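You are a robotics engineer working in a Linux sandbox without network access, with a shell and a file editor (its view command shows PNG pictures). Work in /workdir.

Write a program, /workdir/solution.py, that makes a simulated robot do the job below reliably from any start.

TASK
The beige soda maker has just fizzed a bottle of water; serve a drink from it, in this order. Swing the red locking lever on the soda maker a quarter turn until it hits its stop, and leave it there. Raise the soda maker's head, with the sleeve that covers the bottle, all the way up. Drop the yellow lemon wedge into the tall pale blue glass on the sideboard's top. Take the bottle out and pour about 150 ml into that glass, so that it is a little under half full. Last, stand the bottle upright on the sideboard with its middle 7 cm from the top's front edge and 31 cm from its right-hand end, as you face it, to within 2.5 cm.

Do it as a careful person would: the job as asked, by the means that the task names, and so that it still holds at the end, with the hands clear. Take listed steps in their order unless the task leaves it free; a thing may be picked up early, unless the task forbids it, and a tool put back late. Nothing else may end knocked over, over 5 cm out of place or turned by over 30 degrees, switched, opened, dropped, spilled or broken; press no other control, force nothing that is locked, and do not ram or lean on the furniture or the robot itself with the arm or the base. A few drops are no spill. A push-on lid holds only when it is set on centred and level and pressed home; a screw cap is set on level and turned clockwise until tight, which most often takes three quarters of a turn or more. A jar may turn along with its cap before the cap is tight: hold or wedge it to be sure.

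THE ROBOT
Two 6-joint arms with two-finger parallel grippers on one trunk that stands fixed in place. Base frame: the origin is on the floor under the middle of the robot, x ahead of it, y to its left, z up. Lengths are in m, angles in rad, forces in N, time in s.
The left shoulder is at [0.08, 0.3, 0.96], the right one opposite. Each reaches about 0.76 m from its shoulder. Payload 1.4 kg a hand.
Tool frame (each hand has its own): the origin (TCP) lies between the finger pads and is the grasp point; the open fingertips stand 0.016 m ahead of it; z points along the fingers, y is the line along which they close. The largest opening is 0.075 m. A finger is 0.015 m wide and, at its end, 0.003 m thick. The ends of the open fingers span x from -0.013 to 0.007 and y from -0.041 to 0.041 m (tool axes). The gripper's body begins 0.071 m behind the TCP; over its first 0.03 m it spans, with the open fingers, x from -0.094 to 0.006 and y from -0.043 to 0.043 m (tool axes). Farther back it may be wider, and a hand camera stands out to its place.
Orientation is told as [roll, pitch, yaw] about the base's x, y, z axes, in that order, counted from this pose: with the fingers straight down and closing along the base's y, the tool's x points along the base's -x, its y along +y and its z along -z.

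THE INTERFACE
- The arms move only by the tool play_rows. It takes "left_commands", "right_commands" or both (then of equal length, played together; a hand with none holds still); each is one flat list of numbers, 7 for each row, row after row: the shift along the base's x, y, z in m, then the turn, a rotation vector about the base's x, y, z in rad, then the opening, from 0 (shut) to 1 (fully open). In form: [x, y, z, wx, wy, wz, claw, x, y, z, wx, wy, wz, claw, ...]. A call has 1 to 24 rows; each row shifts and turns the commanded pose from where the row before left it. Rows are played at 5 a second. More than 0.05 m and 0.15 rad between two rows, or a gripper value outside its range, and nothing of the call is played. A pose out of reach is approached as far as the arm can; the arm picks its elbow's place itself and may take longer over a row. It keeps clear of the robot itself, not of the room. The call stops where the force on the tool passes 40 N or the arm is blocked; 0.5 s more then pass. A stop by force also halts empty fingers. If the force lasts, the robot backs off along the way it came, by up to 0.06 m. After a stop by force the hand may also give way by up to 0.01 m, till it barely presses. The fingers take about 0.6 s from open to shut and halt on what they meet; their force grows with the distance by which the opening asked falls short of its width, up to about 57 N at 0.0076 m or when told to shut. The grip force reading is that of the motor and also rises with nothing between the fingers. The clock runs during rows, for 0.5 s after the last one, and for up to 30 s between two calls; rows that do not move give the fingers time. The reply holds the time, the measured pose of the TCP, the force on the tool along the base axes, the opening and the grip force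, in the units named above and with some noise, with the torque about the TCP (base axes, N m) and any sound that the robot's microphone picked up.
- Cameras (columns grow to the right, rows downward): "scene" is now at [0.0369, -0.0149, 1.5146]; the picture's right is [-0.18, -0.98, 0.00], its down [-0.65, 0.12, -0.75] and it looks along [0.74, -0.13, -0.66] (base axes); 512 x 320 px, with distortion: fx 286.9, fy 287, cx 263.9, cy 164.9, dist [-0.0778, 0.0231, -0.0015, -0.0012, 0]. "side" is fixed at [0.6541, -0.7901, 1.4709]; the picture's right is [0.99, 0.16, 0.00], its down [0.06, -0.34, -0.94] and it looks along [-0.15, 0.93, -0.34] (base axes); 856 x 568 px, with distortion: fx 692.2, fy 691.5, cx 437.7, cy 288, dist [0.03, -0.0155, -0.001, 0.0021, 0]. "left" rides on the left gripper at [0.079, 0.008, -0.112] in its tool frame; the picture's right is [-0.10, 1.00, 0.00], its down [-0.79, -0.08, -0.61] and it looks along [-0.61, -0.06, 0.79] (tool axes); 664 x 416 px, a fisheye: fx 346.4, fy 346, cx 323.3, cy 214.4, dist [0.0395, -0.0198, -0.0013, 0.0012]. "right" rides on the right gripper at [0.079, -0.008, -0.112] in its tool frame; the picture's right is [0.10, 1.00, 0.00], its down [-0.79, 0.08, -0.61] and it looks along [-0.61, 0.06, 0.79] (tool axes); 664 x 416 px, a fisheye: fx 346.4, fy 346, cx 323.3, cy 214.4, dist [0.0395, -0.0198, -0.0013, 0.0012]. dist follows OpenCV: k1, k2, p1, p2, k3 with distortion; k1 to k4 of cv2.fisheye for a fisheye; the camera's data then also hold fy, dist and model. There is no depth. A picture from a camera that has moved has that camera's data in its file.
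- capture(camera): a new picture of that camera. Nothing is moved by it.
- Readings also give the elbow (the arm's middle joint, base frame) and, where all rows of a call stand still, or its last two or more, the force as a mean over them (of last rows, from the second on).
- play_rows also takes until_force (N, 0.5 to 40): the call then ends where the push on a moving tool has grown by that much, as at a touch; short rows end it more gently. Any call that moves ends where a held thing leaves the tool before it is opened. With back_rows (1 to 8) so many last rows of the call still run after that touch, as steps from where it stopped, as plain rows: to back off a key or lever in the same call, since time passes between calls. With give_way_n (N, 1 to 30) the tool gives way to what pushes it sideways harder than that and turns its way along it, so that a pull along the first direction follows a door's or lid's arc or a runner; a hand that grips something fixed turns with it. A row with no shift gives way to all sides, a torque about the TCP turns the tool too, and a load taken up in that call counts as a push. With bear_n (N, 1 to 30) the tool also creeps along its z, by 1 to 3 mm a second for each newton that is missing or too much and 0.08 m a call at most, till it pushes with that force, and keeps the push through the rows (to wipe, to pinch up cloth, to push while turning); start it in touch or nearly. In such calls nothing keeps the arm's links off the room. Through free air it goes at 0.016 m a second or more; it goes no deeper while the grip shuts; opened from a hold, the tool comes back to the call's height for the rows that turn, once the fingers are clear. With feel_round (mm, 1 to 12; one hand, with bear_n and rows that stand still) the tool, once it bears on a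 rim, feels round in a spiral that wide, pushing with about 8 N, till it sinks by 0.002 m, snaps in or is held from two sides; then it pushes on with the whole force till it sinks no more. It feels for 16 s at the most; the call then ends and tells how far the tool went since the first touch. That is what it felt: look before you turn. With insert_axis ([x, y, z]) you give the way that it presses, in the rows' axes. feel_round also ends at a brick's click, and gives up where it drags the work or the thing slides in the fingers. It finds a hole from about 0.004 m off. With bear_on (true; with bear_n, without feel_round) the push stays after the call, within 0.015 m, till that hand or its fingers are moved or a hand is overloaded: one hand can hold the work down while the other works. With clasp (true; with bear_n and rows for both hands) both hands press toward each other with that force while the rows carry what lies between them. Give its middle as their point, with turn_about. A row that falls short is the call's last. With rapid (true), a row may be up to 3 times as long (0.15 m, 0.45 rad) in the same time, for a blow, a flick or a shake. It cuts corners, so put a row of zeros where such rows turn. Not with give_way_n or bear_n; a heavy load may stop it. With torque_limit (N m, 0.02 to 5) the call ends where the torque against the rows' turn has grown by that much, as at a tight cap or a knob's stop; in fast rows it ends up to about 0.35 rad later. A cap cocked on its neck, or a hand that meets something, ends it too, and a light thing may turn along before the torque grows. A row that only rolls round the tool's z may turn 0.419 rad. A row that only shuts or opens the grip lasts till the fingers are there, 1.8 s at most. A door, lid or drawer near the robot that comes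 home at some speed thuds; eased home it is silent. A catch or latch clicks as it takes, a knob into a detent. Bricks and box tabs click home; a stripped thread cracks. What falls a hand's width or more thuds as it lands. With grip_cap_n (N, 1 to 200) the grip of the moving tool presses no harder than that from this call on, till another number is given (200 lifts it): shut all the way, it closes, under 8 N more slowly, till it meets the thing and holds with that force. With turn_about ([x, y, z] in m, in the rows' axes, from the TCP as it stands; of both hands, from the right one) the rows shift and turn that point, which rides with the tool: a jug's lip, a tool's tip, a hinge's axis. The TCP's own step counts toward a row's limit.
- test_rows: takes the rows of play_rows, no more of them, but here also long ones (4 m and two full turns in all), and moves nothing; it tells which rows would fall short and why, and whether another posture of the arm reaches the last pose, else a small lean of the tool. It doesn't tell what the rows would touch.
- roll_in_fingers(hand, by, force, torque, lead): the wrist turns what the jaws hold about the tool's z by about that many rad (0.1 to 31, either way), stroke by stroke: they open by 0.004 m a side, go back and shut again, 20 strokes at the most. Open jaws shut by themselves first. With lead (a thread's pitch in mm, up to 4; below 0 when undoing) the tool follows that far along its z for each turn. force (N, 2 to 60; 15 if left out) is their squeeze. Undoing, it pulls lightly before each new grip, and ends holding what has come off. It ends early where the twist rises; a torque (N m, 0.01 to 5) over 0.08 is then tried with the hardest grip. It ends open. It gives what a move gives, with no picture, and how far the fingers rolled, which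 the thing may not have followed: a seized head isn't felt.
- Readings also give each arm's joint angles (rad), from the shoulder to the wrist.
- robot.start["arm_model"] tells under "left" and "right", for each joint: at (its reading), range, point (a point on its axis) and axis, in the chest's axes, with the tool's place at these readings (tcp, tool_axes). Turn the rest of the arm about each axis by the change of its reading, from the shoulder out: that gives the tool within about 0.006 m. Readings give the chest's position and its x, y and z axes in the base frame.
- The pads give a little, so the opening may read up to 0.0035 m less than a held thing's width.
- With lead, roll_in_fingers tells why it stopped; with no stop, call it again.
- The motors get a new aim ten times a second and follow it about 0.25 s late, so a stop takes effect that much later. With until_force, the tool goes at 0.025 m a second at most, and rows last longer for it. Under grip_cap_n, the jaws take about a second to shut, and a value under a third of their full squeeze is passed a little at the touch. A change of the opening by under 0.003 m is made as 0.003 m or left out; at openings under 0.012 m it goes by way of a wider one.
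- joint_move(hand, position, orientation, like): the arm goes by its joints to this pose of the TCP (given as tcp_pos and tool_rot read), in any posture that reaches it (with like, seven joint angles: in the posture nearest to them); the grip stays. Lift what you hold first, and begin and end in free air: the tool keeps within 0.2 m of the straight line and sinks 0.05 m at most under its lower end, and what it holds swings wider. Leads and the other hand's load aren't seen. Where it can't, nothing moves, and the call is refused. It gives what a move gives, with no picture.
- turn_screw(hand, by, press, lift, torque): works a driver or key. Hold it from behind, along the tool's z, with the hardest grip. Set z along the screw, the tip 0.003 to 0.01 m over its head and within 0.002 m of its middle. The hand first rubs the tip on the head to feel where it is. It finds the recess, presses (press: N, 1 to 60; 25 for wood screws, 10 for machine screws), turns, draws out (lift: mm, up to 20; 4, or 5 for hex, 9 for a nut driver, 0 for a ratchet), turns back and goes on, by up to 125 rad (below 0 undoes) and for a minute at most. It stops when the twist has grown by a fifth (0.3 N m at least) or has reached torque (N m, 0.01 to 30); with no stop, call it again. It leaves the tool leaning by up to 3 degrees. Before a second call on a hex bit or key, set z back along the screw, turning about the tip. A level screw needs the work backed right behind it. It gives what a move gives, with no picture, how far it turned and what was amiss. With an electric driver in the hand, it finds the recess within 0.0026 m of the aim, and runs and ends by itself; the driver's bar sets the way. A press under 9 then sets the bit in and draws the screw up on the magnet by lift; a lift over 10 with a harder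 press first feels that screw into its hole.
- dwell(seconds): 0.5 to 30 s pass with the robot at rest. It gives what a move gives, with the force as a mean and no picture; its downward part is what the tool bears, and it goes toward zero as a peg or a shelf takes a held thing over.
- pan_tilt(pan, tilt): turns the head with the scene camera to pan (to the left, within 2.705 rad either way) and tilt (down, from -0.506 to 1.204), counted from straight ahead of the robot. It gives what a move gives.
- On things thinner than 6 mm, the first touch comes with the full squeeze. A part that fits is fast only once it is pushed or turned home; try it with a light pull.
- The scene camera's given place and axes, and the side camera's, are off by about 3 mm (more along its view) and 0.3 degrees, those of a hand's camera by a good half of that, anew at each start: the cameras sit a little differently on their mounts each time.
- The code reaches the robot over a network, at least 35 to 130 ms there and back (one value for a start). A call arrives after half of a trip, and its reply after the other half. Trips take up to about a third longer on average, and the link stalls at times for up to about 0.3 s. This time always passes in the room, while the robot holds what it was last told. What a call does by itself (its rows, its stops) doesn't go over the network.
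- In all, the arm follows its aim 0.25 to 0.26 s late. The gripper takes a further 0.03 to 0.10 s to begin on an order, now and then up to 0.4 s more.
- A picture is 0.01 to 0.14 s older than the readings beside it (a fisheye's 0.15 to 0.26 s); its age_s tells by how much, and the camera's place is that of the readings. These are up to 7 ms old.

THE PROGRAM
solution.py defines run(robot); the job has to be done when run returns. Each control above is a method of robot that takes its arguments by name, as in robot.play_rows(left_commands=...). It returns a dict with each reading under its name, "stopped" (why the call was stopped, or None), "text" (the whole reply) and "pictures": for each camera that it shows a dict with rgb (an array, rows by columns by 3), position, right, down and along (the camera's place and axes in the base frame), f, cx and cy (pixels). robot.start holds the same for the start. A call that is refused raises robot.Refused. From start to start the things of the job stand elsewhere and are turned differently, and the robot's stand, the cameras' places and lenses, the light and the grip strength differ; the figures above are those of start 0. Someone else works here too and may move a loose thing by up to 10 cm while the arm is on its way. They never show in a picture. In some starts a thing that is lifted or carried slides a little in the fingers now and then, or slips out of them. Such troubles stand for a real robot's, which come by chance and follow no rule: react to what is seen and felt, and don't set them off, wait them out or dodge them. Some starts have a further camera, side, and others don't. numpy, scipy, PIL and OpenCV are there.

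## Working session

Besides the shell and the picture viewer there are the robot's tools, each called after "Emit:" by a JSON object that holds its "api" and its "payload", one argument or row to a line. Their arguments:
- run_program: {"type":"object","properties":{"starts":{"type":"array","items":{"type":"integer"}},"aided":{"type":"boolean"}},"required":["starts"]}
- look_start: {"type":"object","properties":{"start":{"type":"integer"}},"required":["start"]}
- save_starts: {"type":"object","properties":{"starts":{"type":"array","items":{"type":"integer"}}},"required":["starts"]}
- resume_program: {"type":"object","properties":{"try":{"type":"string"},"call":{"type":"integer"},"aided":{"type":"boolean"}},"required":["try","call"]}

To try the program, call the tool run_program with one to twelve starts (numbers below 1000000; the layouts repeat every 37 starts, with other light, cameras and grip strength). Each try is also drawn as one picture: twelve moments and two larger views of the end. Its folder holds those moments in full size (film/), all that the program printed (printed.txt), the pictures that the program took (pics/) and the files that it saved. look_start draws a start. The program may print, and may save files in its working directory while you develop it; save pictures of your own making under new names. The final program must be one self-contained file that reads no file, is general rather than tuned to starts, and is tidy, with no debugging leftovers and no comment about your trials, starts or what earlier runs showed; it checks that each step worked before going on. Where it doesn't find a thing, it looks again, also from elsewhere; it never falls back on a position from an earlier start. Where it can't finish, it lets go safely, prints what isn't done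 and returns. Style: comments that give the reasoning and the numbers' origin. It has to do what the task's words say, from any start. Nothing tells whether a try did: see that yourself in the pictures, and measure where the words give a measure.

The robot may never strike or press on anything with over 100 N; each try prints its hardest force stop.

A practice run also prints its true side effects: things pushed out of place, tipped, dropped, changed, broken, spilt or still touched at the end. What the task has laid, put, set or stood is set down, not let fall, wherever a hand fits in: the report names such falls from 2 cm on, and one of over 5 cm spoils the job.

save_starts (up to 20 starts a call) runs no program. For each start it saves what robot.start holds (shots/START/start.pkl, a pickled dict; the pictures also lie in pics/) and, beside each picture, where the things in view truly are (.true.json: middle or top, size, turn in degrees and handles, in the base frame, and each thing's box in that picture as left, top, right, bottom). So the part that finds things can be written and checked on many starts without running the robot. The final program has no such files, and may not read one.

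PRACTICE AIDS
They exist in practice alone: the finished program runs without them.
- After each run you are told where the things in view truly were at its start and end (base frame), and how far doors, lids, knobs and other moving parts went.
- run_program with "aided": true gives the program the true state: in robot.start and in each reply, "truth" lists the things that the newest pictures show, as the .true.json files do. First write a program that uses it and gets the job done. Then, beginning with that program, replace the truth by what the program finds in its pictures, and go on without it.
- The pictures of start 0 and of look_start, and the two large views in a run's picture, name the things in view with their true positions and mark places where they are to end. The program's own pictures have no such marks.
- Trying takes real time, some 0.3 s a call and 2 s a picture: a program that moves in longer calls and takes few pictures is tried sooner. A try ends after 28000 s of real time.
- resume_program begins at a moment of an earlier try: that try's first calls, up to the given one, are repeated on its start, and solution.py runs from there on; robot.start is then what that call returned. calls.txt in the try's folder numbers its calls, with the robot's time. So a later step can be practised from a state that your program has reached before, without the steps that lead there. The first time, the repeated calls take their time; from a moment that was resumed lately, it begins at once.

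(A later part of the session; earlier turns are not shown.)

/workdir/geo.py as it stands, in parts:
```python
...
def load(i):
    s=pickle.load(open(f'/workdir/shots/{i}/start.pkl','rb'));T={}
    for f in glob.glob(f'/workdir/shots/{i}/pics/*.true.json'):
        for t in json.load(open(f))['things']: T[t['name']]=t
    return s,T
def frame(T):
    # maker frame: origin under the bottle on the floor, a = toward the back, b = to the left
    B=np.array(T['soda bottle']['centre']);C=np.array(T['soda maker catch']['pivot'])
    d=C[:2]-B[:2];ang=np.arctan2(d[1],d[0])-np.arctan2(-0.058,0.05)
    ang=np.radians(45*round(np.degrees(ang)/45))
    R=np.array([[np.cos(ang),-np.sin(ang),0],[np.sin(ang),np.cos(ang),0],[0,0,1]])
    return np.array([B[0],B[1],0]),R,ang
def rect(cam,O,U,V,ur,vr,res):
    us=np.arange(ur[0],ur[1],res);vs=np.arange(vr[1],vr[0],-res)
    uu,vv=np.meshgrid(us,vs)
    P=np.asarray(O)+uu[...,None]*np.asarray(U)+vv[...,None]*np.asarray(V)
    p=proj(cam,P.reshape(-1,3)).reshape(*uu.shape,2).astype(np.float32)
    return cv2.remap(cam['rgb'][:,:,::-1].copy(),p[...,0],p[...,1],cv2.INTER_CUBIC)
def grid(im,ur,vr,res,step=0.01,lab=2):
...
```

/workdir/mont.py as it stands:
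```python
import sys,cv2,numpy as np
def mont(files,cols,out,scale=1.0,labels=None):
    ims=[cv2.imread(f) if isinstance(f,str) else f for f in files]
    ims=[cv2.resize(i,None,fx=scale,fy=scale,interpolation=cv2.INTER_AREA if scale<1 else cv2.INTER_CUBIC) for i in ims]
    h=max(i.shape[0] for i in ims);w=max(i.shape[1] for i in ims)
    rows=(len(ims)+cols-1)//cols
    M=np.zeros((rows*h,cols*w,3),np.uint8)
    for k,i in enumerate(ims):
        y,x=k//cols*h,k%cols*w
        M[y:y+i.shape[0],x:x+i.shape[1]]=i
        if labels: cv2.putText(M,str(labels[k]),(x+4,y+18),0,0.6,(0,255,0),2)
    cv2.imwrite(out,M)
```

View /workdir/v/a.png

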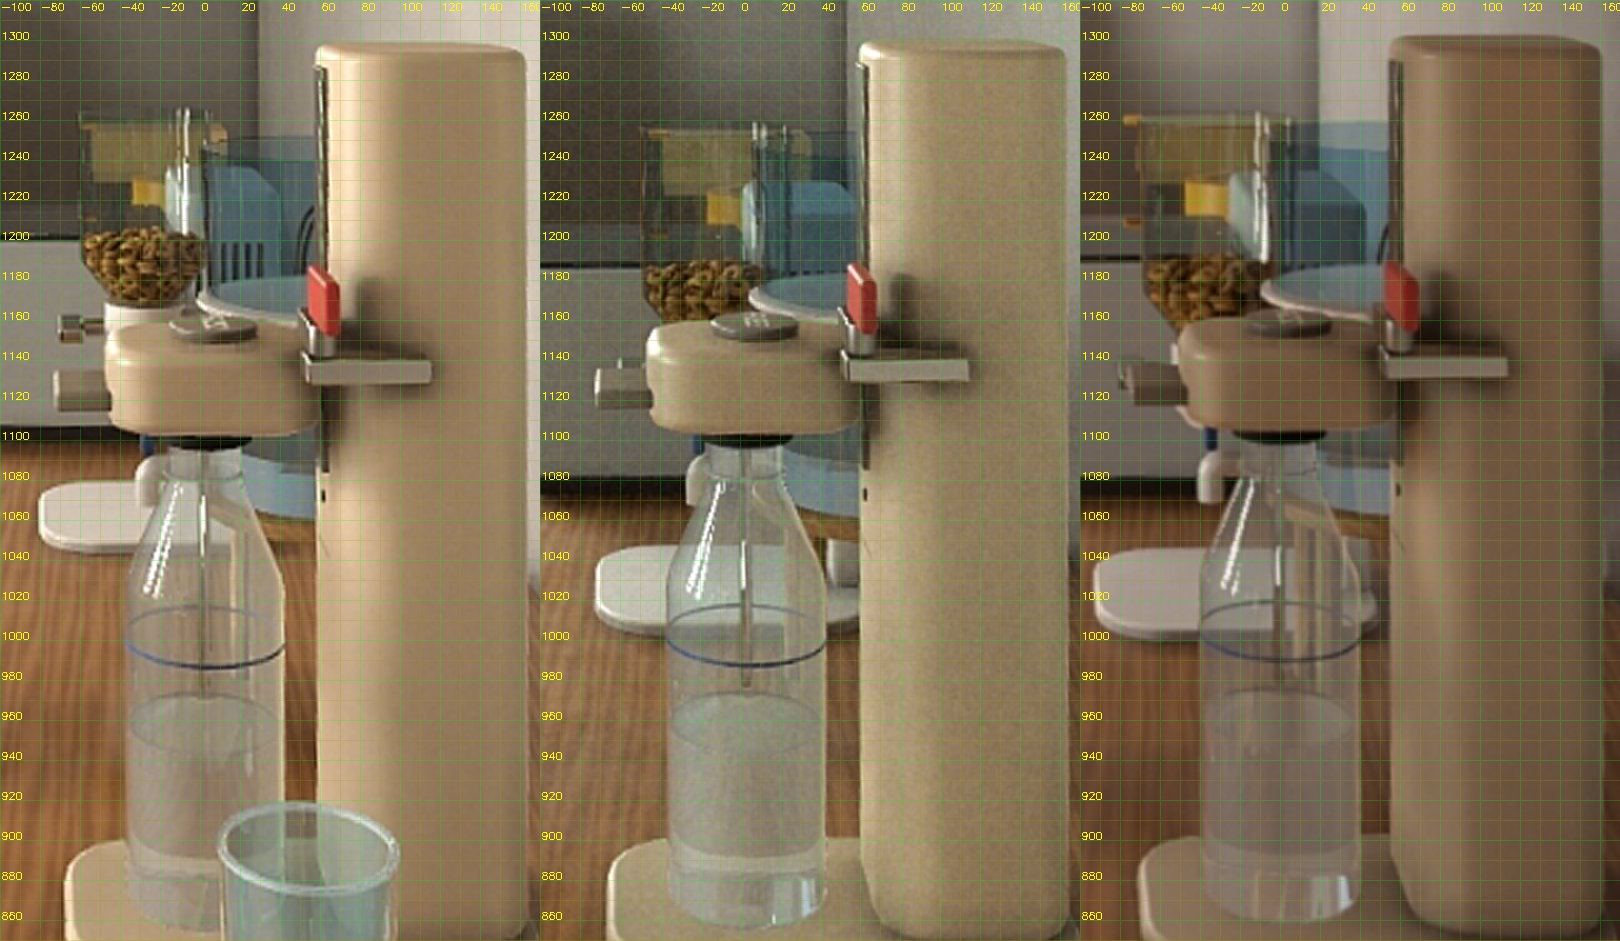

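```bash
cd /workdir; cat > solution.py <<'E'
import os,sys,time
import numpy as np
from scipy.spatial.transform import Rotation as Rot
def run(robot):
    print(os.getcwd(),os.path.exists('/workdir/geo.py'),sys.version, [m for m in dir(robot) if not m.startswith('_')])
    s=robot.start
    print(s.keys()); print(s.get('truth') and [t['name'] for t in s['truth']] if isinstance(s.get('truth'),list) else s.get('truth'))
    # lift left hand
    r=robot.play_rows(left_commands=[-0.01,0,0.04,0,0,0,1]*5)
    print(r['text']); print(r.keys(), list(r['pictures']))
    r=robot.play_rows(left_commands=[0.0,0,0.0,0,-0.14,0,1]*11)
    print(r['text'])
    r=robot.play_rows(left_commands=[0.0,0,0.0,0,0,0,1]*3)
    print(r['text'])
    r=robot.capture(camera='left'); print(r['text'], list(r['pictures']))
    r=robot.test_rows(left_commands=[0.5,0,0.0,0,0,0,1]); print(r)
    r=robot.pan_tilt(pan=0.1,tilt=0.6); print(r['text'], list(r['pictures']))
    r=robot.capture(camera='scene'); print(r['text'], list(r['pictures']))
E
```

```text
(no output)
```

Emit:
{"api": "run_program", "payload": {
  "starts": [0],
  "aided": true
}}

```text
start 0: the program ran to its end; ended at 7 s after 7 calls; force stops 0; side effects: none; picture: runs/003_start0/film.png
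truly, at the start (base frame, m): soda maker catch middle [0.706, 0.069, 1.176], turned to 0.0 degrees (shut 0.0, open 90.0); soda maker head middle [0.657, 0.122, 1.132], slid to 0.135 (shut 0.0, open 0.138); lemon wedge middle [0.495, 0.181, 0.867], turned 3.0 degrees; tall glass middle [0.708, -0.077, 0.925], turned 60.0 degrees; soda bottle middle [0.656, 0.122, 0.989], turned 180.0 degrees; sideboard top [0.511, 0.76, 0.86], turned -180.0 degrees; filter spigot middle [0.644, 0.382, 1.044], turned to 0.0 degrees (shut 0.0, open 60.0); linen cupboard drawer middle [0.624, 0.1, 0.733], slid to 0.0 (shut 0.0, open 0.304); water filter middle [0.734, 0.382, 0.99], turned -90.0 degrees; dispenser knob middle [0.606, 0.62, 1.026], turned to 0.0 degrees (shut 0.0, open 360.0); fizz button middle [0.661, 0.122, 1.159], slid to -0.0 (shut 0.0, open 0.003); soda maker middle [0.701, 0.122, 1.08], turned -90.0 degrees; cereal dispenser middle [0.676, 0.62, 1.035], turned -90.0 degrees; filter reservoir middle [0.756, 0.382, 1.145], turned -90.0 degrees
truly, at the end (base frame, m): soda maker catch middle [0.706, 0.069, 1.176], turned to 0.0 degrees (shut 0.0, open 90.0); soda maker head middle [0.657, 0.122, 1.132], slid to 0.135 (shut 0.0, open 0.138); lemon wedge middle [0.495, 0.181, 0.867], turned 3.0 degrees; tall glass middle [0.708, -0.077, 0.925], turned 60.0 degrees; soda bottle middle [0.656, 0.122, 0.989], turned 180.0 degrees; sideboard top [0.511, 0.76, 0.86], turned -180.0 degrees; filter spigot middle [0.644, 0.382, 1.044], turned to 0.0 degrees (shut 0.0, open 60.0); fizz button middle [0.661, 0.122, 1.159], slid to -0.0 (shut 0.0, open 0.003); water filter middle [0.734, 0.382, 0.99], turned -90.0 degrees; dispenser knob middle [0.606, 0.62, 1.026], turned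 to 0.0 degrees (shut 0.0, open 360.0); filter reservoir middle [0.756, 0.382, 1.145], turned -90.0 degrees; soda maker middle [0.701, 0.122, 1.08], turned -90.0 degrees; linen cupboard drawer middle [0.624, 0.1, 0.733], slid to 0.0 (shut 0.0, open 0.304)
truly, parts that move: soda maker catch turns from 0 (shut) to 90 (open) degrees: 0 at the start, 0 to 0 on the way, 0 at the end; soda maker head slides from 0 (shut) to 138 (open) mm: 135 at the start, 135 to 135 on the way, 135 at the end; filter spigot turns from 0 (shut) to 60 (open) degrees: 0 at the start, 0 to 0 on the way, 0 at the end; linen cupboard drawer slides from 0 (shut) to 304 (open) mm: 0 at the start, 0 to 0 on the way, 0 at the end; dispenser knob turns from 0 (shut) to 360 (open) degrees: 0 at the start, 0 to 0 on the way, 0 at the end; fizz button slides from 0 (shut) to 3 (open) mm: -0 at the start, -0 to -0 on the way, -0 at the end
 -1.0], 'now': 0.135, 'shut_open': [0.0, 0.138]}, {'name': 'lemon wedge', 'centre': [0.495, 0.181, 0.867], 'size': [0.044, 0.014, 0.014], 'yaw': 3.0, 'tilt': 0, 'foot_top_z': [0.86, 0.874]}, {'name': 'tall glass', 'centre': [0.708, -0.077, 0.925], 'size': [0.072, 0.07, 0.13], 'yaw': 60.0, 'tilt': 0, 'foot_top_z': [0.86, 0.99]}, {'name': 'soda bottle', 'centre': [0.656, 0.122, 0.989], 'size': [0.08, 0.08, 0.23], 'yaw': 180.0, 'tilt': 0, 'foot_top_z': [0.874, 1.104]}, {'name': 'sideboard', 'top': [0.511, 0.76, 0.86], 'size': [0.1, 1.96], 'yaw': -180.0}, {'name': 'filter spigot', 'centre': [0.644, 0.382, 1.044], 'handles': [[0.644, 0.382, 1.055]], 'moves': 'turns', 'axis': [0.0, -1.0, 0.0], 'pivot': [0.644, 0.382, 1.024], 'now': 0.0, 'shut_open': [0.0, 60.0]}, {'name': 'fizz button', 'centre': [0.661, 0.122, 1.159], 'moves': 'slides', 'axis': [0.0, 0.0, -1.0], 'now': -0.0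, 'shut_open': [0.0, 0.003]}, {'name': 'water filter', 'centre': [0.734, 0.382, 0.99], 'size': [0.156, 0.201, 0.26], 'yaw': -90.0, 'tilt': 0, 'foot_top_z': [0.86, 1.12]}, {'name': 'dispenser knob', 'centre': [0.606, 0.62, 1.026], 'handles': [[0.602, 0.62, 1.026]], 'moves': 'turns', 'axis': [1.0, 0.0, 0.0], 'pivot': [0.626, 0.62, 1.026], 'now': 0.0, 'shut_open': [0.0, 360.0]}, {'name': 'filter reservoir', 'centre': [0.756, 0.382, 1.145], 'size': [0.16, 0.16, 0.15], 'yaw': -90.0, 'tilt': 0, 'foot_top_z': [1.07, 1.22]}, {'name': 'soda maker', 'centre': [0.701, 0.122, 1.08], 'size': [0.131, 0.23, 0.44], 'yaw': -90.0, 'tilt': 0, 'foot_top_z': [0.86, 1.3]}, {'name': 'linen cupboard drawer', 'centre': [0.624, 0.1, 0.733], 'handles': [[0.444, 0.1, 0.756]], 'moves': 'slides', 'axis': [-1.0, 0.0, 0.0], 'now': 0.0, 'shut_open': [0.0, 0.304]}], 'pictures': {}}
time_s: 6.8
left_tcp_pos: [0.3621, 0.2984, 1.0243]
left_tool_rot: [0.211, -1.543, -0.218]
left_force: [1.1, -0.6, 2.2]
left_ft_torque: [-0.01, 0.08, 0.01]
left_finger_gap: 0.0751
left_grasp_force: 0.0
left_joint angles: [0.007, -0.88, 0.0, 2.904, -0.428, 1.571, -0.005]
left_elbow: [-0.1232, 0.301, 1.1278]
right_tcp_pos: [0.396, -0.2995, 0.8842]
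right_tool_rot: [-0.007, 0.003, 0.009]
right_force: [0.6, 0.5, -0.4]
right_ft_torque: [0.0, -0.03, 0.03]
right_finger_gap: 0.0751
right_grasp_force: 0.2
right_joint angles: [0.005, 0.468, 0.0, 1.63, 1.047, 1.578, -0.003]
right_elbow: [0.1989, -0.2989, 1.1959]
chest position: [-0.0001, 0.0, 0.96]
chest axes: [[1.0, 0.0, 0.0], [0.0, 1.0, 0.0], [0.0, 0.0, 1.0]]
head pan, tilt: [0.099, 0.602] []
taken ['scene']
```

```bash
cd /workdir; ls runs/003_start0 runs/003_start0/*/; cat runs/003_start0/calls.txt | cut -c1-200; cut -c1-400 runs/003_start0/printed.txt | grep -v -E "^(right_|chest|head)"
```

```text
runs/003_start0:
calls.txt
film
film.png
pics
printed.txt
solution.py

runs/003_start0/film/:
00_0s.png
01_0s.png
02_5s.png
03_5s.png
04_5s.png
05_5s.png
06_7s.png
07_7s.png
08_7s.png
09_7s.png
10_7s.png
11_7s.png

runs/003_start0/pics/:
000_left.json
000_left.png
000_right.json
000_right.png
000_scene.json
000_scene.png
000_side.json
000_side.png
005_left.json
005_left.png
008_scene.json
008_scene.png
1 1.4 s play_rows
2 4.2 s play_rows
3 5.4 s play_rows
4 5.5 s capture
5 5.5 s test_rows
6 6.8 s pan_tilt
7 6.8 s capture
/workdir/runs/003_start0 True 3.13.15 (main, Aug  5 2026, 12:25:43) [GCC 15.3.0] ['Refused', 'start']
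dict_keys(['stopped', 'text', 'time_s', 'left_tcp_pos', 'left_tool_rot', 'left_force', 'left_ft_torque', 'left_finger_gap', 'left_grasp_force', 'left_joint angles', 'left_elbow', 'right_tcp_pos', 'right_tool_rot', 'right_force', 'right_ft_torque', 'right_finger_gap', 'right_grasp_force', 'right_joint angles', 'right_elbow', 'chest position', 'chest axes', 'head pan, tilt', 'truth', 'pictures', 'ar
['soda maker catch', 'soda maker head', 'lemon wedge', 'tall glass', 'soda bottle', 'sideboard', 'filter spigot', 'linen cupboard drawer', 'water filter', 'dispenser knob', 'fizz button', 'soda maker', 'cereal dispenser', 'filter reservoir']
time_s: 1.4
left_tcp_pos: [0.3615, 0.2983, 1.0191]
left_tool_rot: [-0.007, 0.01, -0.005]
left_force: [1.2, -0.5, -1.2]
left_ft_torque: [0.02, 0.01, 0.04]
left_finger_gap: 0.0751
left_grasp_force: 0.0
left_joint angles: [0.002, 0.309, 0.0, 1.312, 1.529, 1.564, -0.003]
left_elbow: [0.16, 0.3001, 1.211]
left hand out of reach, approached as far as the arm can: row 4 (row 4: joint 4 at its end (1 is at the shoulder); short by 0.022 m and 0.0 rad)
left joints allow a turn about the tool's z of: [2.094, -2.094]
dict_keys(['stopped', 'text', 'time_s', 'left_tcp_pos', 'left_tool_rot', 'left_force', 'left_ft_torque', 'left_finger_gap', 'left_grasp_force', 'left_joint angles', 'left_elbow', 'left hand out of reach, approached as far as the arm can', 'right_tcp_pos', 'right_tool_rot', 'right_force', 'right_ft_torque', 'right_finger_gap', 'right_grasp_force', 'right_joint angles', 'right_elbow', "left joints a
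time_s: 4.2
left_tcp_pos: [0.3621, 0.2988, 1.0243]
left_tool_rot: [0.188, -1.541, -0.192]
left_force: [0.7, -1.1, 3.0]
left_ft_torque: [0.05, 0.12, 0.06]
left_finger_gap: 0.0751
left_grasp_force: 0.1
left_joint angles: [0.005, -0.88, 0.0, 2.902, -0.424, 1.573, -0.005]
left_elbow: [-0.1232, 0.301, 1.1278]
left joints allow a turn about the tool's z of: [1.571, -1.571]
time_s: 5.4
left_tcp_pos: [0.3621, 0.2984, 1.0244]
left_tool_rot: [0.215, -1.543, -0.22]
left_force: [1.0, -0.5, 2.0]
left_mean force: [1.52, -0.3, 1.9]
left_ft_torque: [0.03, 0.03, 0.02]
left_finger_gap: 0.0751
left_grasp_force: 0.0
left_joint angles: [0.007, -0.88, 0.0, 2.904, -0.428, 1.571, -0.005]
left_elbow: [-0.1232, 0.301, 1.1278]
left joints allow a turn about the tool's z of: [1.571, -1.571]
taken ['left']
{'stopped': None, 'text': 'left hand would fall short: row 1 (row 1: the arm is stretched; short by 0.039 m and 0.0 rad; no clear posture reaches the last pose from here)', 'left hand would fall short': 'row 1 (row 1: the arm is stretched; short by 0.039 m and 0.0 rad; no clear posture reaches the last pose from here)', 'truth': [{'name': 'soda maker catch', 'centre': [0.706, 0.069, 1.176], 'handl
time_s: 6.8
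left_tcp_pos: [0.3621, 0.2984, 1.0243]
left_tool_rot: [0.211, -1.543, -0.218]
left_force: [1.1, -0.6, 2.2]
left_ft_torque: [-0.01, 0.08, 0.01]
left_finger_gap: 0.0751
left_grasp_force: 0.0
left_joint angles: [0.007, -0.88, 0.0, 2.904, -0.428, 1.571, -0.005]
left_elbow: [-0.1232, 0.301, 1.1278]
taken ['scene']
```

```bash
mkdir -p /workdir/dev; cd /workdir; cat > dev/kin.py <<'E'
import numpy as np
from scipy.spatial.transform import Rotation as Rot
R0=np.diag([-1.0,1.0,-1.0])
SIDE={'left':1.0,'right':-1.0}
UP,FORE,BEND,WR=0.264,0.2522,0.240,0.0741
TOOL=np.array([0.0441,0,0.1662])
LO=np.array([-2.583,-1.536,0.035,-1.536,0.035,-2.059]);HI=np.array([3.019,2.059,3.054,1.536,3.107,2.059])
def rv(v): return Rot.from_rotvec(v).as_matrix()
def rlog(R): return Rot.from_matrix(R).as_rotvec()
def Rz(a): return rv([0,0,a])
def Ry(a): return rv([0,a,0])
def aim(yaw,pitch,roll=0.0):
    "fingers along yaw, raised by pitch above level (-pi/2 = straight down), rolled about tool z"
    return Rz(yaw)@Ry(-np.pi/2-pitch)@R0@Rz(roll)
def read_R(rot): return Rot.from_euler('xyz',rot).as_matrix()@R0
def ik(side,p,R):
    s=SIDE[side]
    W=np.asarray(p)-R@TOOL-[0.06,0.3*s,0.96]
    az=np.arctan2(W[1],W[0]);Rl=Rz(-az)@R
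    z=Rl[:,2]
    t=np.arctan2(z[0],z[2])%(2*np.pi)
    if t>1.5*np.pi: t-=2*np.pi
    lat=np.arcsin(np.clip(z[1],-1,1))
    r=np.hypot(W[0],W[1])-0.02-WR*np.sin(t);h=W[2]-WR*np.cos(t)
    d=np.hypot(r,h)
    c=(d*d-UP*UP-FORE*FORE)/(2*UP*FORE)
    if abs(c)>1: return None
    e=np.arccos(c)
    q2=np.arctan2(r,h)-np.arctan2(FORE*np.sin(e),UP+FORE*np.cos(e))
    q4=e+BEND
    x0=np.array([np.cos(t),0,-np.sin(t)]);y0=np.cross(z,x0)
    roll=np.arctan2(Rl[:,0]@y0,Rl[:,0]@x0)
    return np.array([-s*az,q2,q4,t-q2-q4,np.pi/2+s*lat,-s*roll])
def fk(side,q):
    s=SIDE[side];A=Rz(-s*q[0]);o=np.array([0.06,0.3*s,0.96])
    v=lambda a:np.array([np.sin(a),0,np.cos(a)])
    sh=np.array([0.02,0,0]);el=sh+UP*v(q[1]);j5=el+FORE*v(q[1]+q[2]-BEND);t=q[1]+q[2]+q[3];W=j5+WR*v(t)
    R=A@Ry(t)@rv([-s*(q[4]-np.pi/2),0,0])@Rz(-s*q[5])
    return o+A@W+R@TOOL,R,[o+A@x for x in (sh,el,j5,W)]
def margin(q): return -1 if q is None else min((q-LO).min(),(HI-q).min())
E
python3 -c "
import sys;sys.path.insert(0,'dev')
from kin import *
print(ik('left',[0.3621, 0.2984, 1.0243],read_R([0.211, -1.543, -0.218])))
print(ik('right',[0.396, -0.2995, 0.8842],read_R([-0.007, 0.003, 0.009])))
print(ik('left',[0.3964, 0.298, 0.8846],read_R([-0.007, 0.0, -0.007])))
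for s in SIDE:
  p,R=[0.6,0.05,1.1],aim(0.1,-0.2,0.5);q=ik(s,p,R);print(q,fk(s,q)[0],abs(fk(s,q)[1]-R).max())
from geo import *
for i in range(37):
    s,T=load(i);O,R,a=frame(T)
    out=f'{i:2d} {np.degrees(a):4.0f} '
    for nm,loc in (('lever',[0.05,-0.075,1.187]),('tabup',[-0.064,0,1.265]),('neck',[0,0,1.09])):
        P=O+R@loc
        for h in SIDE:
            d=P-[0.06,0.3*SIDE[h],0.96];az=np.arctan2(d[1],d[0])
            out+=f'{nm[0]}{h[0]} d={np.hypot(np.hypot(d[0],d[1])-0.02,d[2]):.3f} az={np.degrees(az-a):4.0f} | '
    print(out)
"
```

```text
[ 0.00521473 -0.87950363  2.90363306 -0.42615336  1.56909083 -0.0058694 ]
[ 0.00542506  0.46724286  1.63034019  1.04698456  1.57780701 -0.00357501]
[ 0.00301002  0.46555036  1.63065862  1.0454116   1.56379638 -0.00399008]
[ 0.63647345  0.55215107  1.23589899  0.04983016  2.28934201 -0.32178864] [0.6  0.05 1.1 ] 2.220446049250313e-16
[0.67993891 0.62640091 1.12677897 0.05536554 2.13773224 0.62941713] [0.6  0.05 1.1 ] 3.3306690738754696e-16
 0    0 ll d=0.711 az= -21 | lr d=0.749 az=  28 | tl d=0.621 az= -18 | tr d=0.726 az=  38 | nl d=0.616 az= -17 | nr d=0.722 az=  35 | 
 1  -45 ll d=0.686 az=  12 | lr d=0.631 az=  68 | tl d=0.637 az=  22 | tr d=0.699 az=  80 | nl d=0.633 az=  20 | nr d=0.657 az=  74 | 
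 2    0 ll d=0.705 az= -20 | lr d=0.757 az=  29 | tl d=0.616 az= -17 | tr d=0.737 az=  40 | nl d=0.611 az= -15 | nr d=0.732 az=  36 | 
 3    0 ll d=0.706 az= -20 | lr d=0.755 az=  29 | tl d=0.617 az= -17 | tr d=0.734 az=  39 | nl d=0.612 az= -15 | nr d=0.730 az=  36 | 
 4    0 ll d=0.751 az= -29 | lr d=0.709 az=  21 | tl d=0.655 az= -28 | tr d=0.675 az=  31 | nl d=0.650 az= -25 | nr d=0.671 az=  28 | 
 5    0 ll d=0.735 az= -26 | lr d=0.722 az=  24 | tl d=0.641 az= -24 | tr d=0.693 az=  34 | nl d=0.636 az= -22 | nr d=0.688 az=  31 | 
 6    0 ll d=0.726 az= -24 | lr d=0.731 az=  25 | tl d=0.634 az= -22 | tr d=0.704 az=  36 | nl d=0.629 az= -20 | nr d=0.700 az=  33 | 
 7  -45 ll d=0.704 az=  10 | lr d=0.621 az=  65 | tl d=0.650 az=  19 | tr d=0.684 az=  77 | nl d=0.648 az=  17 | nr d=0.643 az=  72 | 
 8  -45 ll d=0.729 az=  11 | lr d=0.649 az=  64 | tl d=0.676 az=  20 | tr d=0.709 az=  76 | nl d=0.676 az=  18 | nr d=0.671 az=  71 | 
 9    0 ll d=0.705 az= -20 | lr d=0.756 az=  29 | tl d=0.617 az= -17 | tr d=0.736 az=  40 | nl d=0.611 az= -15 | nr d=0.732 az=  36 | 
10  -45 ll d=0.882 az=   3 | lr d=0.665 az=  46 | tl d=0.806 az=   9 | tr d=0.686 az=  58 | nl d=0.820 az=   8 | nr d=0.664 az=  54 | 
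11    0 ll d=0.744 az= -21 | lr d=0.778 az=  27 | tl d=0.652 az= -18 | tr d=0.751 az=  36 | nl d=0.650 az= -16 | nr d=0.750 az=  34 | 
12  -45 ll d=0.755 az=  11 | lr d=0.661 az=  62 | tl d=0.699 az=  19 | tr d=0.716 az=  74 | nl d=0.702 az=  18 | nr d=0.681 az=  69 | 
13    0 ll d=0.741 az= -16 | lr d=0.812 az=  30 | tl d=0.652 az= -13 | tr d=0.789 az=  39 | nl d=0.652 az= -11 | nr d=0.789 az=  36 | 
14    0 ll d=0.835 az= -32 | lr d=0.730 az=  13 | tl d=0.733 az= -32 | tr d=0.680 az=  22 | nl d=0.734 az= -29 | nr d=0.680 az=  20 | 
15    0 ll d=0.723 az= -24 | lr d=0.734 az=  26 | tl d=0.631 az= -22 | tr d=0.708 az=  36 | nl d=0.626 az= -20 | nr d=0.703 az=  33 | 
16    0 ll d=0.748 az= -28 | lr d=0.712 az=  22 | tl d=0.652 az= -27 | tr d=0.678 az=  32 | nl d=0.647 az= -24 | nr d=0.674 az=  29 | 
17    0 ll d=0.770 az= -31 | lr d=0.696 az=  18 | tl d=0.673 az= -31 | tr d=0.657 az=  28 | nl d=0.668 az= -28 | nr d=0.652 az=  25 | 
18    0 ll d=0.702 az= -19 | lr d=0.762 az=  30 | tl d=0.614 az= -16 | tr d=0.742 az=  40 | nl d=0.609 az= -14 | nr d=0.738 az=  37 | 
19    0 ll d=0.712 az= -22 | lr d=0.747 az=  28 | tl d=0.622 az= -19 | tr d=0.725 az=  38 | nl d=0.617 az= -17 | nr d=0.720 az=  35 | 
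20  -45 ll d=1.023 az= -15 | lr d=0.608 az=  16 | tl d=0.921 az= -12 | tr d=0.574 az=  28 | nl d=0.941 az= -11 | nr d=0.559 az=  25 | 
21  -45 ll d=0.726 az=  11 | lr d=0.648 az=  64 | tl d=0.673 az=  20 | tr d=0.708 az=  76 | nl d=0.673 az=  18 | nr d=0.670 az=  71 | 
22    0 ll d=0.757 az= -30 | lr d=0.705 az=  20 | tl d=0.661 az= -29 | tr d=0.669 az=  30 | nl d=0.656 az= -26 | nr d=0.664 az=  27 | 
23    0 ll d=0.749 az= -28 | lr d=0.711 az=  21 | tl d=0.653 az= -27 | tr d=0.677 az=  32 | nl d=0.649 az= -25 | nr d=0.672 az=  29 | 
24  -45 ll d=0.674 az=  12 | lr d=0.627 az=  69 | tl d=0.627 az=  22 | tr d=0.697 az=  81 | nl d=0.621 az=  20 | nr d=0.653 az=  75 | 
25  -45 ll d=0.797 az=   3 | lr d=0.611 az=  52 | tl d=0.726 az=  10 | tr d=0.649 az=  66 | nl d=0.734 az=   9 | nr d=0.616 az=  60 | 
26    0 ll d=0.703 az= -19 | lr d=0.760 az=  30 | tl d=0.615 az= -16 | tr d=0.741 az=  40 | nl d=0.609 az= -14 | nr d=0.737 az=  37 | 
27    0 ll d=0.742 az= -16 | lr d=0.813 az=  30 | tl d=0.653 az= -13 | tr d=0.790 az=  39 | nl d=0.653 az= -11 | nr d=0.790 az=  36 | 
28    0 ll d=0.719 az= -23 | lr d=0.739 az=  27 | tl d=0.627 az= -21 | tr d=0.714 az=  37 | nl d=0.622 az= -19 | nr d=0.710 az=  34 | 
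29    0 ll d=0.725 az= -24 | lr d=0.733 az=  26 | tl d=0.632 az= -22 | tr d=0.706 az=  36 | nl d=0.627 az= -20 | nr d=0.702 az=  33 | 
30    0 ll d=0.766 az= -31 | lr d=0.699 az=  18 | tl d=0.669 az= -30 | tr d=0.661 az=  29 | nl d=0.664 az= -27 | nr d=0.656 az=  26 | 
31    0 ll d=0.716 az= -22 | lr d=0.742 az=  27 | tl d=0.625 az= -20 | tr d=0.718 az=  37 | nl d=0.620 az= -18 | nr d=0.714 az=  34 | 
32    0 ll d=0.734 az= -26 | lr d=0.723 az=  24 | tl d=0.641 az= -24 | tr d=0.694 az=  34 | nl d=0.636 az= -22 | nr d=0.689 az=  31 | 
33  -45 ll d=0.731 az=  11 | lr d=0.650 az=  64 | tl d=0.678 az=  20 | tr d=0.709 az=  76 | nl d=0.679 az=  18 | nr d=0.672 az=  70 | 
34  -45 ll d=0.715 az=  12 | lr d=0.642 az=  65 | tl d=0.663 az=  21 | tr d=0.705 az=  77 | nl d=0.662 az=  19 | nr d=0.665 az=  72 | 
35  -45 ll d=0.737 az=  11 | lr d=0.652 az=  63 | tl d=0.683 az=  20 | tr d=0.711 az=  75 | nl d=0.684 az=  18 | nr d=0.674 az=  70 | 
36    0 ll d=0.696 az= -18 | lr d=0.772 az=  32 | tl d=0.609 az= -14 | tr d=0.755 az=  42 | nl d=0.604 az= -12 | nr d=0.751 az=  38 | 
```

```bash
cd /workdir; cat > dev/devlib.py <<'E'
import sys,pickle,os
sys.path[:0]=['/workdir','/workdir/dev']
from kin import *
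from geo import frame
np.set_printoptions(precision=4,suppress=True,linewidth=200)
class Dev:
    def __init__(s,robot):
        s.r=robot;s.last=robot.start;s.log=open('log.txt','w');s.n=0
        s.T={t['name']:t for t in robot.start.get('truth',[])}
        s.cmd={h:s.pose(h) for h in SIDE};s.grip={h:min(1,s.last[h+'_finger_gap']/0.075) for h in SIDE}
    def say(s,*a): print(*a,file=s.log,flush=True)
    def pose(s,h): return np.array(s.last[h+'_tcp_pos']),read_R(s.last[h+'_tool_rot'])
    def take(s,r):
        s.last={**s.last,**r}
        for t in r.get('truth',[]): s.T[t['name']]=t
        return r
    def rows(s,h,rows,**kw):
        for i in range(0,len(rows),24):
            r=s.take(s.r.play_rows(**{h+'_commands':[float(x) for row in rows[i:i+24] for x in row]},**kw))
            extra=[l for l in r['text'].split('\n') if not l.startswith(('left_','right_','chest','head','time_s','left joints','right joints'))]
            if extra or r['stopped']: s.say('   !!',r['stopped'],extra)
            if r['stopped']: break
        return r
    def go(s,h,p,R=None,g=None,step=0.03,turn=0.12,hold=0,tag='',**kw):
        p0,R0_=s.cmd[h];p=np.array(p,float)
        if R is None: R=R0_
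        if g is not None: s.grip[h]=g
        w=rlog(R@R0_.T);d=p-p0
        n=max(1,int(np.ceil(max(np.linalg.norm(d)/step,np.linalg.norm(w)/turn))))
        r=s.rows(h,[[*(d/n),*(w/n),s.grip[h]]]*n+[[0]*6+[s.grip[h]]]*hold,**kw)
        s.cmd[h]=(p,R);pm,Rm=s.pose(h)
        s.say(f"{tag} t={r['time_s']} {h} to",p,'err mm',((pm-p)*1000).round(1),'deg',np.degrees(rlog(Rm@R.T)).round(1),'F',r[h+'_force'],'T',r[h+'_ft_torque'],'gap',r[h+'_finger_gap'],r[h+'_grasp_force'])
        if r['stopped']: s.cmd[h]=(pm,Rm)
        return r
    def cap(s,c,tag=''):
        r=s.take(s.r.capture(camera=c));s.n+=1
        pickle.dump({'cam':r['pictures'][c],'read':{k:v for k,v in s.last.items() if k not in('pictures','truth')},'T':dict(s.T),'name':c,'tag':tag},open(f'cap{s.n:02d}_{c}_{tag}.pkl','wb'))
        return r['pictures'][c]
E
cat > solution.py <<'E'
import sys; sys.path.insert(0,'/workdir/dev')
from devlib import *
def run(robot):
    d=Dev(robot);O,M,a=frame(d.T);h='left'
    W=lambda x,y,z:O+M@[x,y,z]
    d.go(h,[0.42,0.3,0.98])
    d.go(h,[0.45,0.25,1.1],aim(-0.3,0.0),hold=2);d.cap(h)
    d.go(h,W(-0.14,0.03,1.12),aim(-0.3,0.0),hold=2);d.cap(h)
    d.go(h,W(-0.10,0.0,1.2),aim(-0.3,0.0),hold=2);d.cap(h)
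    d.go(h,W(-0.02,-0.04,1.22),aim(-0.35,0.1),hold=2);d.cap(h)
    d.go(h,W(-0.10,-0.0,1.24),aim(-0.3,-0.3),hold=2);d.cap(h)
    d.go(h,W(-0.14,0.02,1.1),aim(-0.3,-0.6),hold=2);d.cap(h)
    d.go(h,W(-0.10,0.02,0.95),aim(-0.3,-0.7),hold=2);d.cap(h)
    d.go(h,W(-0.17,0.06,0.93),aim(-0.3,-1.57),hold=2);d.cap(h)
    d.go(h,[0.42,0.3,1.0],aim(0,-1.57))
    h='right'
    d.go(h,[0.42,-0.3,0.98])
    d.go(h,[0.45,-0.25,1.1],aim(0.3,0.0),hold=2);d.cap(h)
    d.go(h,W(-0.02,-0.16,1.2),aim(0.8,0.0),hold=2);d.cap(h)
    d.go(h,W(-0.07,-0.16,1.2),aim(0.7,-0.4),hold=2);d.cap(h)
    d.go(h,W(-0.1,-0.2,1.05),aim(0.2,-0.8),hold=2);d.cap(h)
    d.cap('scene');d.cap('side')
E
```

```text
(no output)
```

Emit:
{"api": "run_program", "payload": {
  "starts": [0],
  "aided": true
}}

```text
start 0: the program ran to its end; ended at 33 s after 29 calls; force stops 0; side effects: none; picture: runs/004_start0/film.png
truly, at the start (base frame, m): soda maker catch middle [0.706, 0.069, 1.176], turned to 0.0 degrees (shut 0.0, open 90.0); soda maker head middle [0.657, 0.122, 1.132], slid to 0.135 (shut 0.0, open 0.138); lemon wedge middle [0.495, 0.181, 0.867], turned 3.0 degrees; tall glass middle [0.708, -0.077, 0.925], turned 60.0 degrees; soda bottle middle [0.656, 0.122, 0.989], turned 180.0 degrees; sideboard top [0.511, 0.76, 0.86], turned -180.0 degrees; filter spigot middle [0.644, 0.382, 1.044], turned to 0.0 degrees (shut 0.0, open 60.0); linen cupboard drawer middle [0.624, 0.1, 0.733], slid to 0.0 (shut 0.0, open 0.304); water filter middle [0.734, 0.382, 0.99], turned -90.0 degrees; dispenser knob middle [0.606, 0.62, 1.026], turned to 0.0 degrees (shut 0.0, open 360.0); fizz button middle [0.661, 0.122, 1.159], slid to -0.0 (shut 0.0, open 0.003); soda maker middle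 [0.701, 0.122, 1.08], turned -90.0 degrees; cereal dispenser middle [0.676, 0.62, 1.035], turned -90.0 degrees; filter reservoir middle [0.756, 0.382, 1.145], turned -90.0 degrees
truly, at the end (base frame, m): soda maker catch middle [0.728, 0.065, 1.176], turned to 0.0 degrees (shut 0.0, open 90.0); soda maker head middle [0.679, 0.118, 1.132], slid to 0.135 (shut 0.0, open 0.138); lemon wedge middle [0.495, 0.181, 0.867], turned 3.0 degrees; tall glass middle [0.708, -0.077, 0.925], turned 60.0 degrees; soda bottle middle [0.678, 0.118, 0.989], turned -180.0 degrees; sideboard top [0.511, 0.76, 0.86], turned -180.0 degrees; filter spigot middle [0.644, 0.382, 1.044], turned to 0.0 degrees (shut 0.0, open 60.0); fizz button middle [0.683, 0.118, 1.159], slid to -0.0 (shut 0.0, open 0.003); soda maker middle [0.723, 0.118, 1.08], turned -90.0 degrees; water filter middle [0.734, 0.382, 0.99], turned -90.0 degrees; lid middle [0.85, -0.15, 0.868], turned -180.0 degrees; dispenser knob middle [0.606, 0.62, 1.026], turned to 0.0 degrees (shut 0.0, open 360.0); filter reservoir middle [0.756, 0.382, 1.145], turned -90.0 degrees; linen cupboard drawer middle [0.624, 0.1, 0.733], slid to 0.0 (shut 0.0, open 0.304); cereal dispenser middle [0.676, 0.62, 1.035], turned -90.0 degrees
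truly, parts that move: soda maker catch turns from 0 (shut) to 90 (open) degrees: 0 at the start, 0 to 0 on the way, 0 at the end; soda maker head slides from 0 (shut) to 138 (open) mm: 135 at the start, 135 to 135 on the way, 135 at the end; filter spigot turns from 0 (shut) to 60 (open) degrees: 0 at the start, 0 to 0 on the way, 0 at the end; linen cupboard drawer slides from 0 (shut) to 304 (open) mm: 0 at the start, 0 to 0 on the way, 0 at the end; dispenser knob turns from 0 (shut) to 360 (open) degrees: 0 at the start, 0 to 0 on the way, 0 at the end; fizz button slides from 0 (shut) to 3 (open) mm: -0 at the start, -0 to -0 on the way, -0 at the end
```

```bash
cd /workdir; cat runs/004_start0/log.txt; cat > dev/show.py <<'E'
import sys,glob,pickle
sys.path[:0]=['/workdir','/workdir/dev']
from mont import *
from geo import *
def show(files,cols=3,scale=0.8,out='/workdir/v/a.png'):
    ims=[];L=[]
    for f in files:
        c=pickle.load(open(f,'rb'));im=c['cam']['rgb'][:,:,::-1].copy()
        if c['name'] in('left','right'): im=im[::-1,::-1].copy()
        if im.shape[1]!=664: im=cv2.resize(im,(664,int(664*im.shape[0]/im.shape[1])))
        ims.append(im);L.append(f.split('/')[-1][3:-4])
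    mont(ims,cols,out,scale,L)
if __name__=='__main__':
    d=glob.glob(f'/workdir/runs/{sys.argv[1]}*')[0];fs=sorted(glob.glob(d+'/cap*.pkl'))
    if len(sys.argv)>2 and sys.argv[2]!='all': fs=[f for f in fs if int(f.split('/')[-1][3:].split('_')[0]) in eval(sys.argv[2]+',')] 
    show(fs,int(sys.argv[3]) if len(sys.argv)>3 else 3,float(sys.argv[4]) if len(sys.argv)>4 else 0.8)
E
python3 dev/show.py 004
```

```text
 t=1.4 left to [0.42 0.3  0.98] err mm [-1.9 -0.8  1.3] deg [-0.  -0.2  0.1] F [-8.1, -0.6, -3.4] T [0.0, -0.01, 0.06] gap 0.0751 0.0
 t=5.2 left to [0.45 0.25 1.1 ] err mm [1.2 0.2 1.2] deg [0.4 0.5 0.2] F [2.0, 0.1, 0.9] T [0.05, 0.01, 0.03] gap 0.0751 0.2
 t=7.1 left to [0.516 0.152 1.12 ] err mm [-3.6  0.2 -3.4] deg [ 0.4  0.8 -0.3] F [-3.7, 1.4, -1.0] T [0.04, 0.05, -0.01] gap 0.0751 0.0
 t=8.9 left to [0.556 0.122 1.2  ] err mm [-2.7  0.5  3.5] deg [-0.   0.  -0.3] F [-3.0, 2.1, -2.9] T [0.02, -0.05, -0.05] gap 0.0751 0.1
 t=10.8 left to [0.636 0.082 1.22 ] err mm [-3.2  2.4  0.6] deg [0.1 0.2 0.1] F [-4.8, 1.2, -3.8] T [-0.03, 0.06, 0.03] gap 0.0751 0.1
 t=12.6 left to [0.556 0.122 1.24 ] err mm [-0.6 -1.6 -0.2] deg [-0.  -0.1  0. ] F [-0.9, 0.5, -0.6] T [-0.05, 0.01, 0.01] gap 0.0751 0.1
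 t=14.7 left to [0.516 0.142 1.1  ] err mm [ 0.6 -2.2 -1.5] deg [ 0.5  0.4 -0. ] F [3.1, -2.5, 2.3] T [0.06, 0.02, 0.01] gap 0.0751 0.1
 t=16.9 left to [0.556 0.142 0.95 ] err mm [-0.9 -1.8  6.9] deg [-0.2 -0.6  0.3] F [-0.3, -0.1, 2.2] T [0.02, 0.03, 0.03] gap 0.0751 0.1
   !! stopped in row 10 (left hand): the arm was blocked; the commanded pose is now the measured one ['the left forearm leant on something, up to 19 N', 'stops so far: 1', 'stopped in row 10 (left hand): the arm was blocked; the commanded pose is now the measured one']
 t=19.5 left to [0.486 0.182 0.93 ] err mm [ 0.  -5.7 18.7] deg [-1.  -3.9 -0.2] F [-0.4, -0.8, -1.3] T [-0.05, 0.0, 0.04] gap 0.0751 0.1
   !! None ['stops so far: 1']
 t=21.2 left to [0.42 0.3  1.  ] err mm [ 2.5 -0.5 -2.8] deg [ 0.2 -0.8  0. ] F [-0.8, 0.1, -0.6] T [-0.04, -0.05, 0.03] gap 0.0751 0.2
   !! None ['stops so far: 1']
 t=22.6 right to [ 0.42 -0.3   0.98] err mm [-1.5  0.1  0.6] deg [ 0.  -0.3 -0.1] F [-8.5, 0.4, -2.9] T [-0.02, -0.09, -0.06] gap 0.0751 0.0
   !! None ['stops so far: 1']
 t=26.3 right to [ 0.45 -0.25  1.1 ] err mm [ 1.6 -0.8 -2. ] deg [-0.2  0.4  0.1] F [4.7, 0.8, 1.4] T [-0.02, 0.04, -0.06] gap 0.0751 0.0
   !! None ['stops so far: 1']
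 t=29.4 right to [ 0.636 -0.038  1.2  ] err mm [-2.5 -3.7  5.5] deg [ 0.3 -0.4 -0.6] F [-6.8, -2.0, -3.2] T [0.06, -0.02, -0.03] gap 0.0751 0.0
   !! None ['right hand out of reach, approached as far as the arm can: row 4 (row 4: the arm is stretched; short by 0.005 m and 0.052 rad)', 'stops so far: 1']
 t=30.9 right to [ 0.586 -0.038  1.2  ] err mm [  6.7   0.4 -12.2] deg [ 2.  -0.6  0.8] F [3.1, 1.1, 0.3] T [-0.02, 0.1, 0.05] gap 0.0751 0.0
   !! None ['stops so far: 1']
 t=33.1 right to [ 0.556 -0.078  1.05 ] err mm [ 3.5 -2.1 -0.4] deg [ 1.1 -2.9  0.8] F [-6.4, -3.9, -4.0] T [0.0, -0.05, 0.05] gap 0.0751 0.1
```

View /workdir/v/a.png

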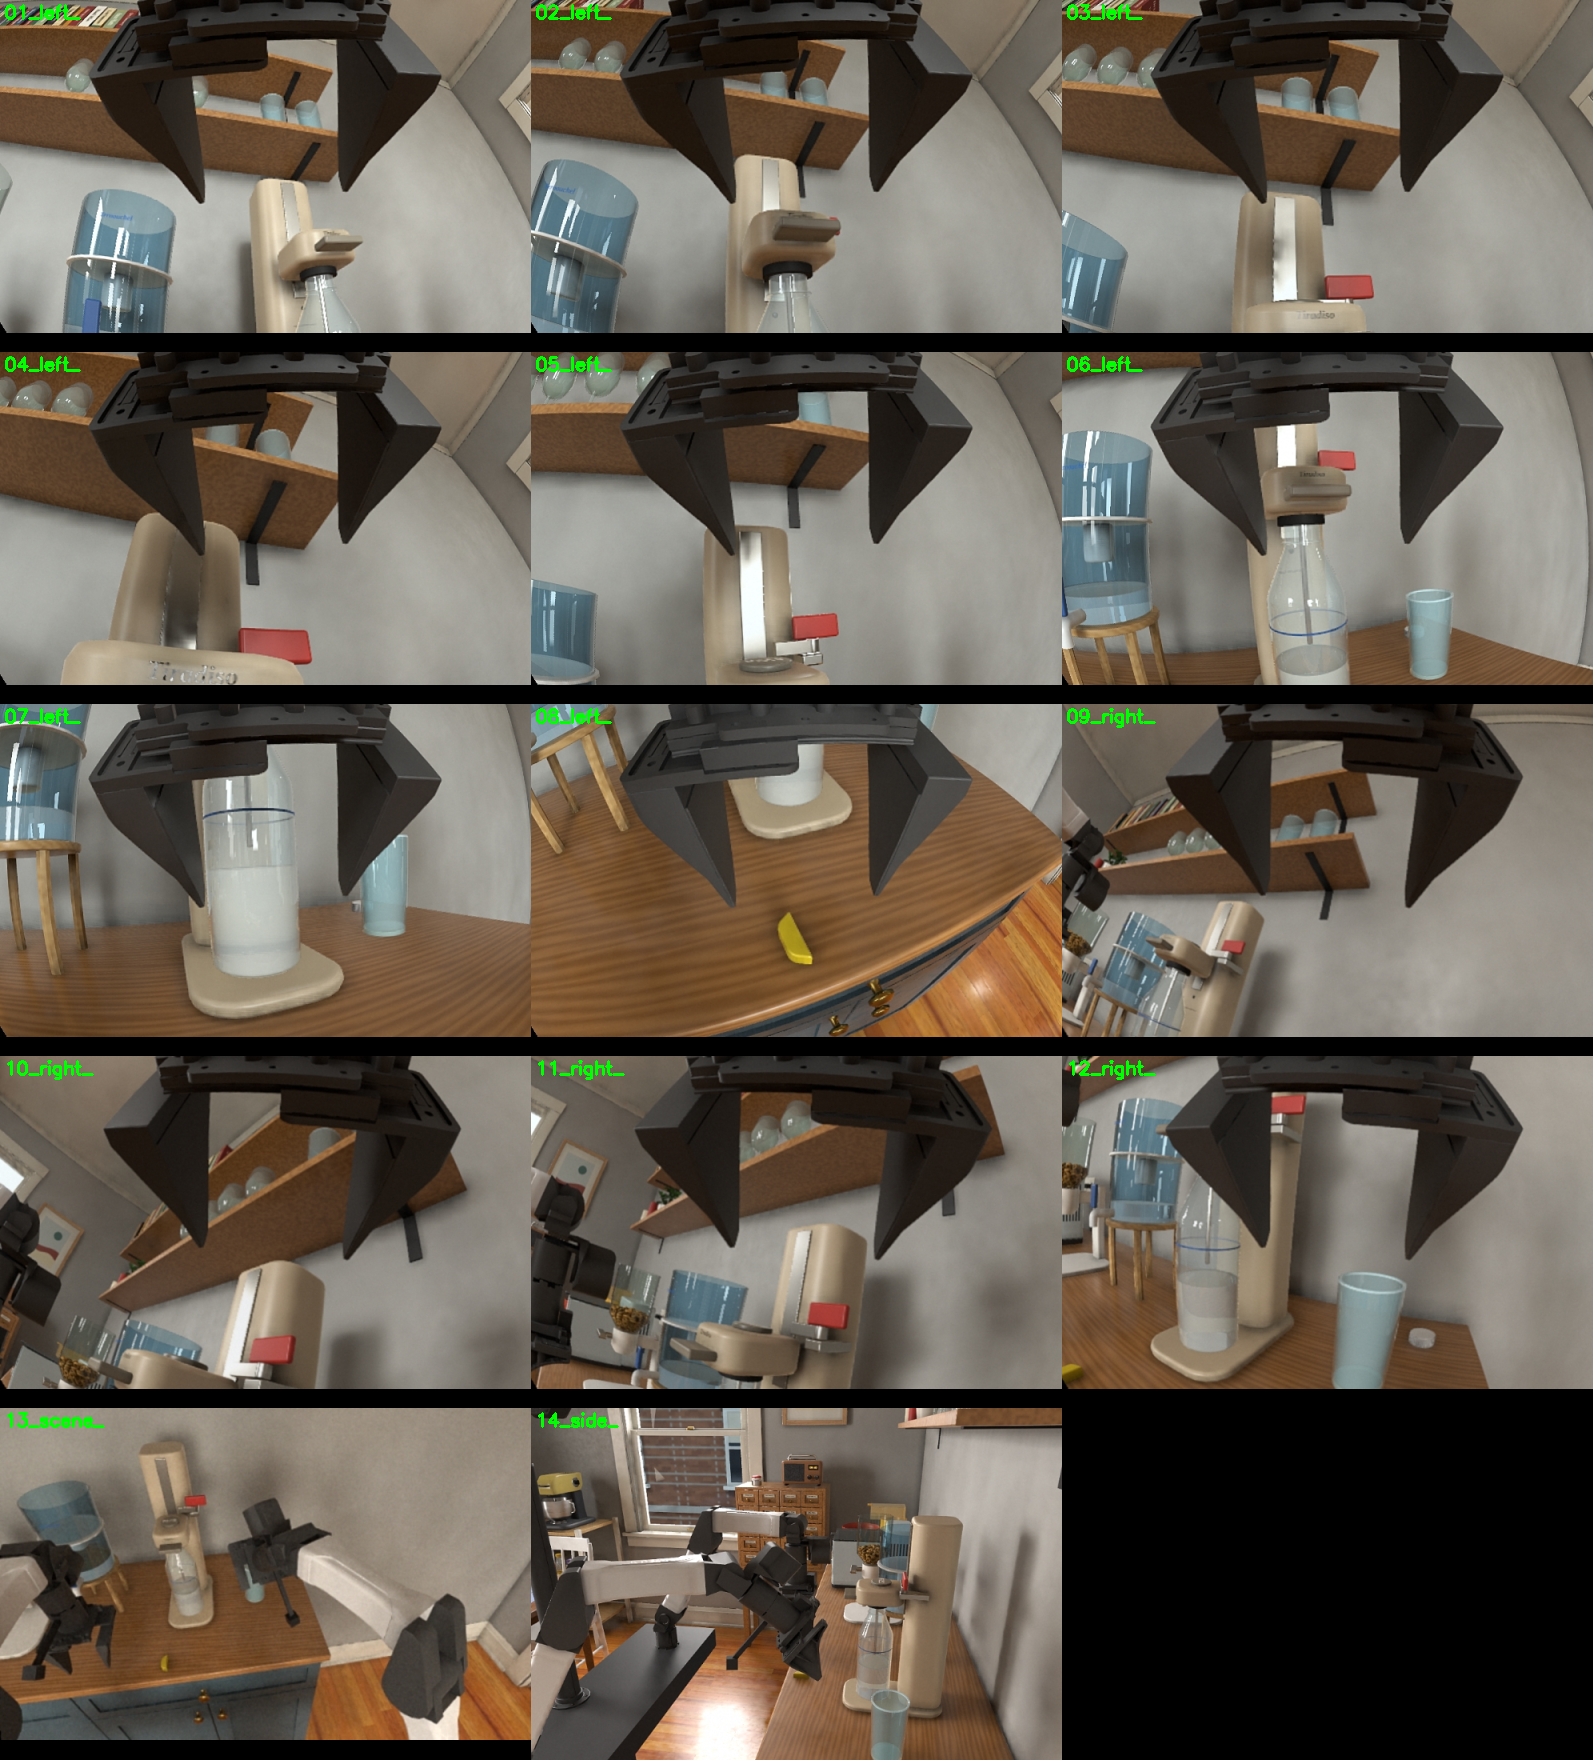

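```bash
cd /workdir; python3 -c "
from mont import *
from geo import *
ims=[]
for i,y in [(17,0.3),(6,0.3),(5,-0.3)]:
    s,T=load(i);p=s['pictures']['side']
    ur,vr=(0.2,0.58),(0.85,1.27)
    ims.append(grid(rect(p,[0,y,0],[1,0,0],[0,0,1],ur,vr,0.0007),ur,vr,0.0007))
mont(ims,3,'v/a.png')
"
```

```text
(no output)
```

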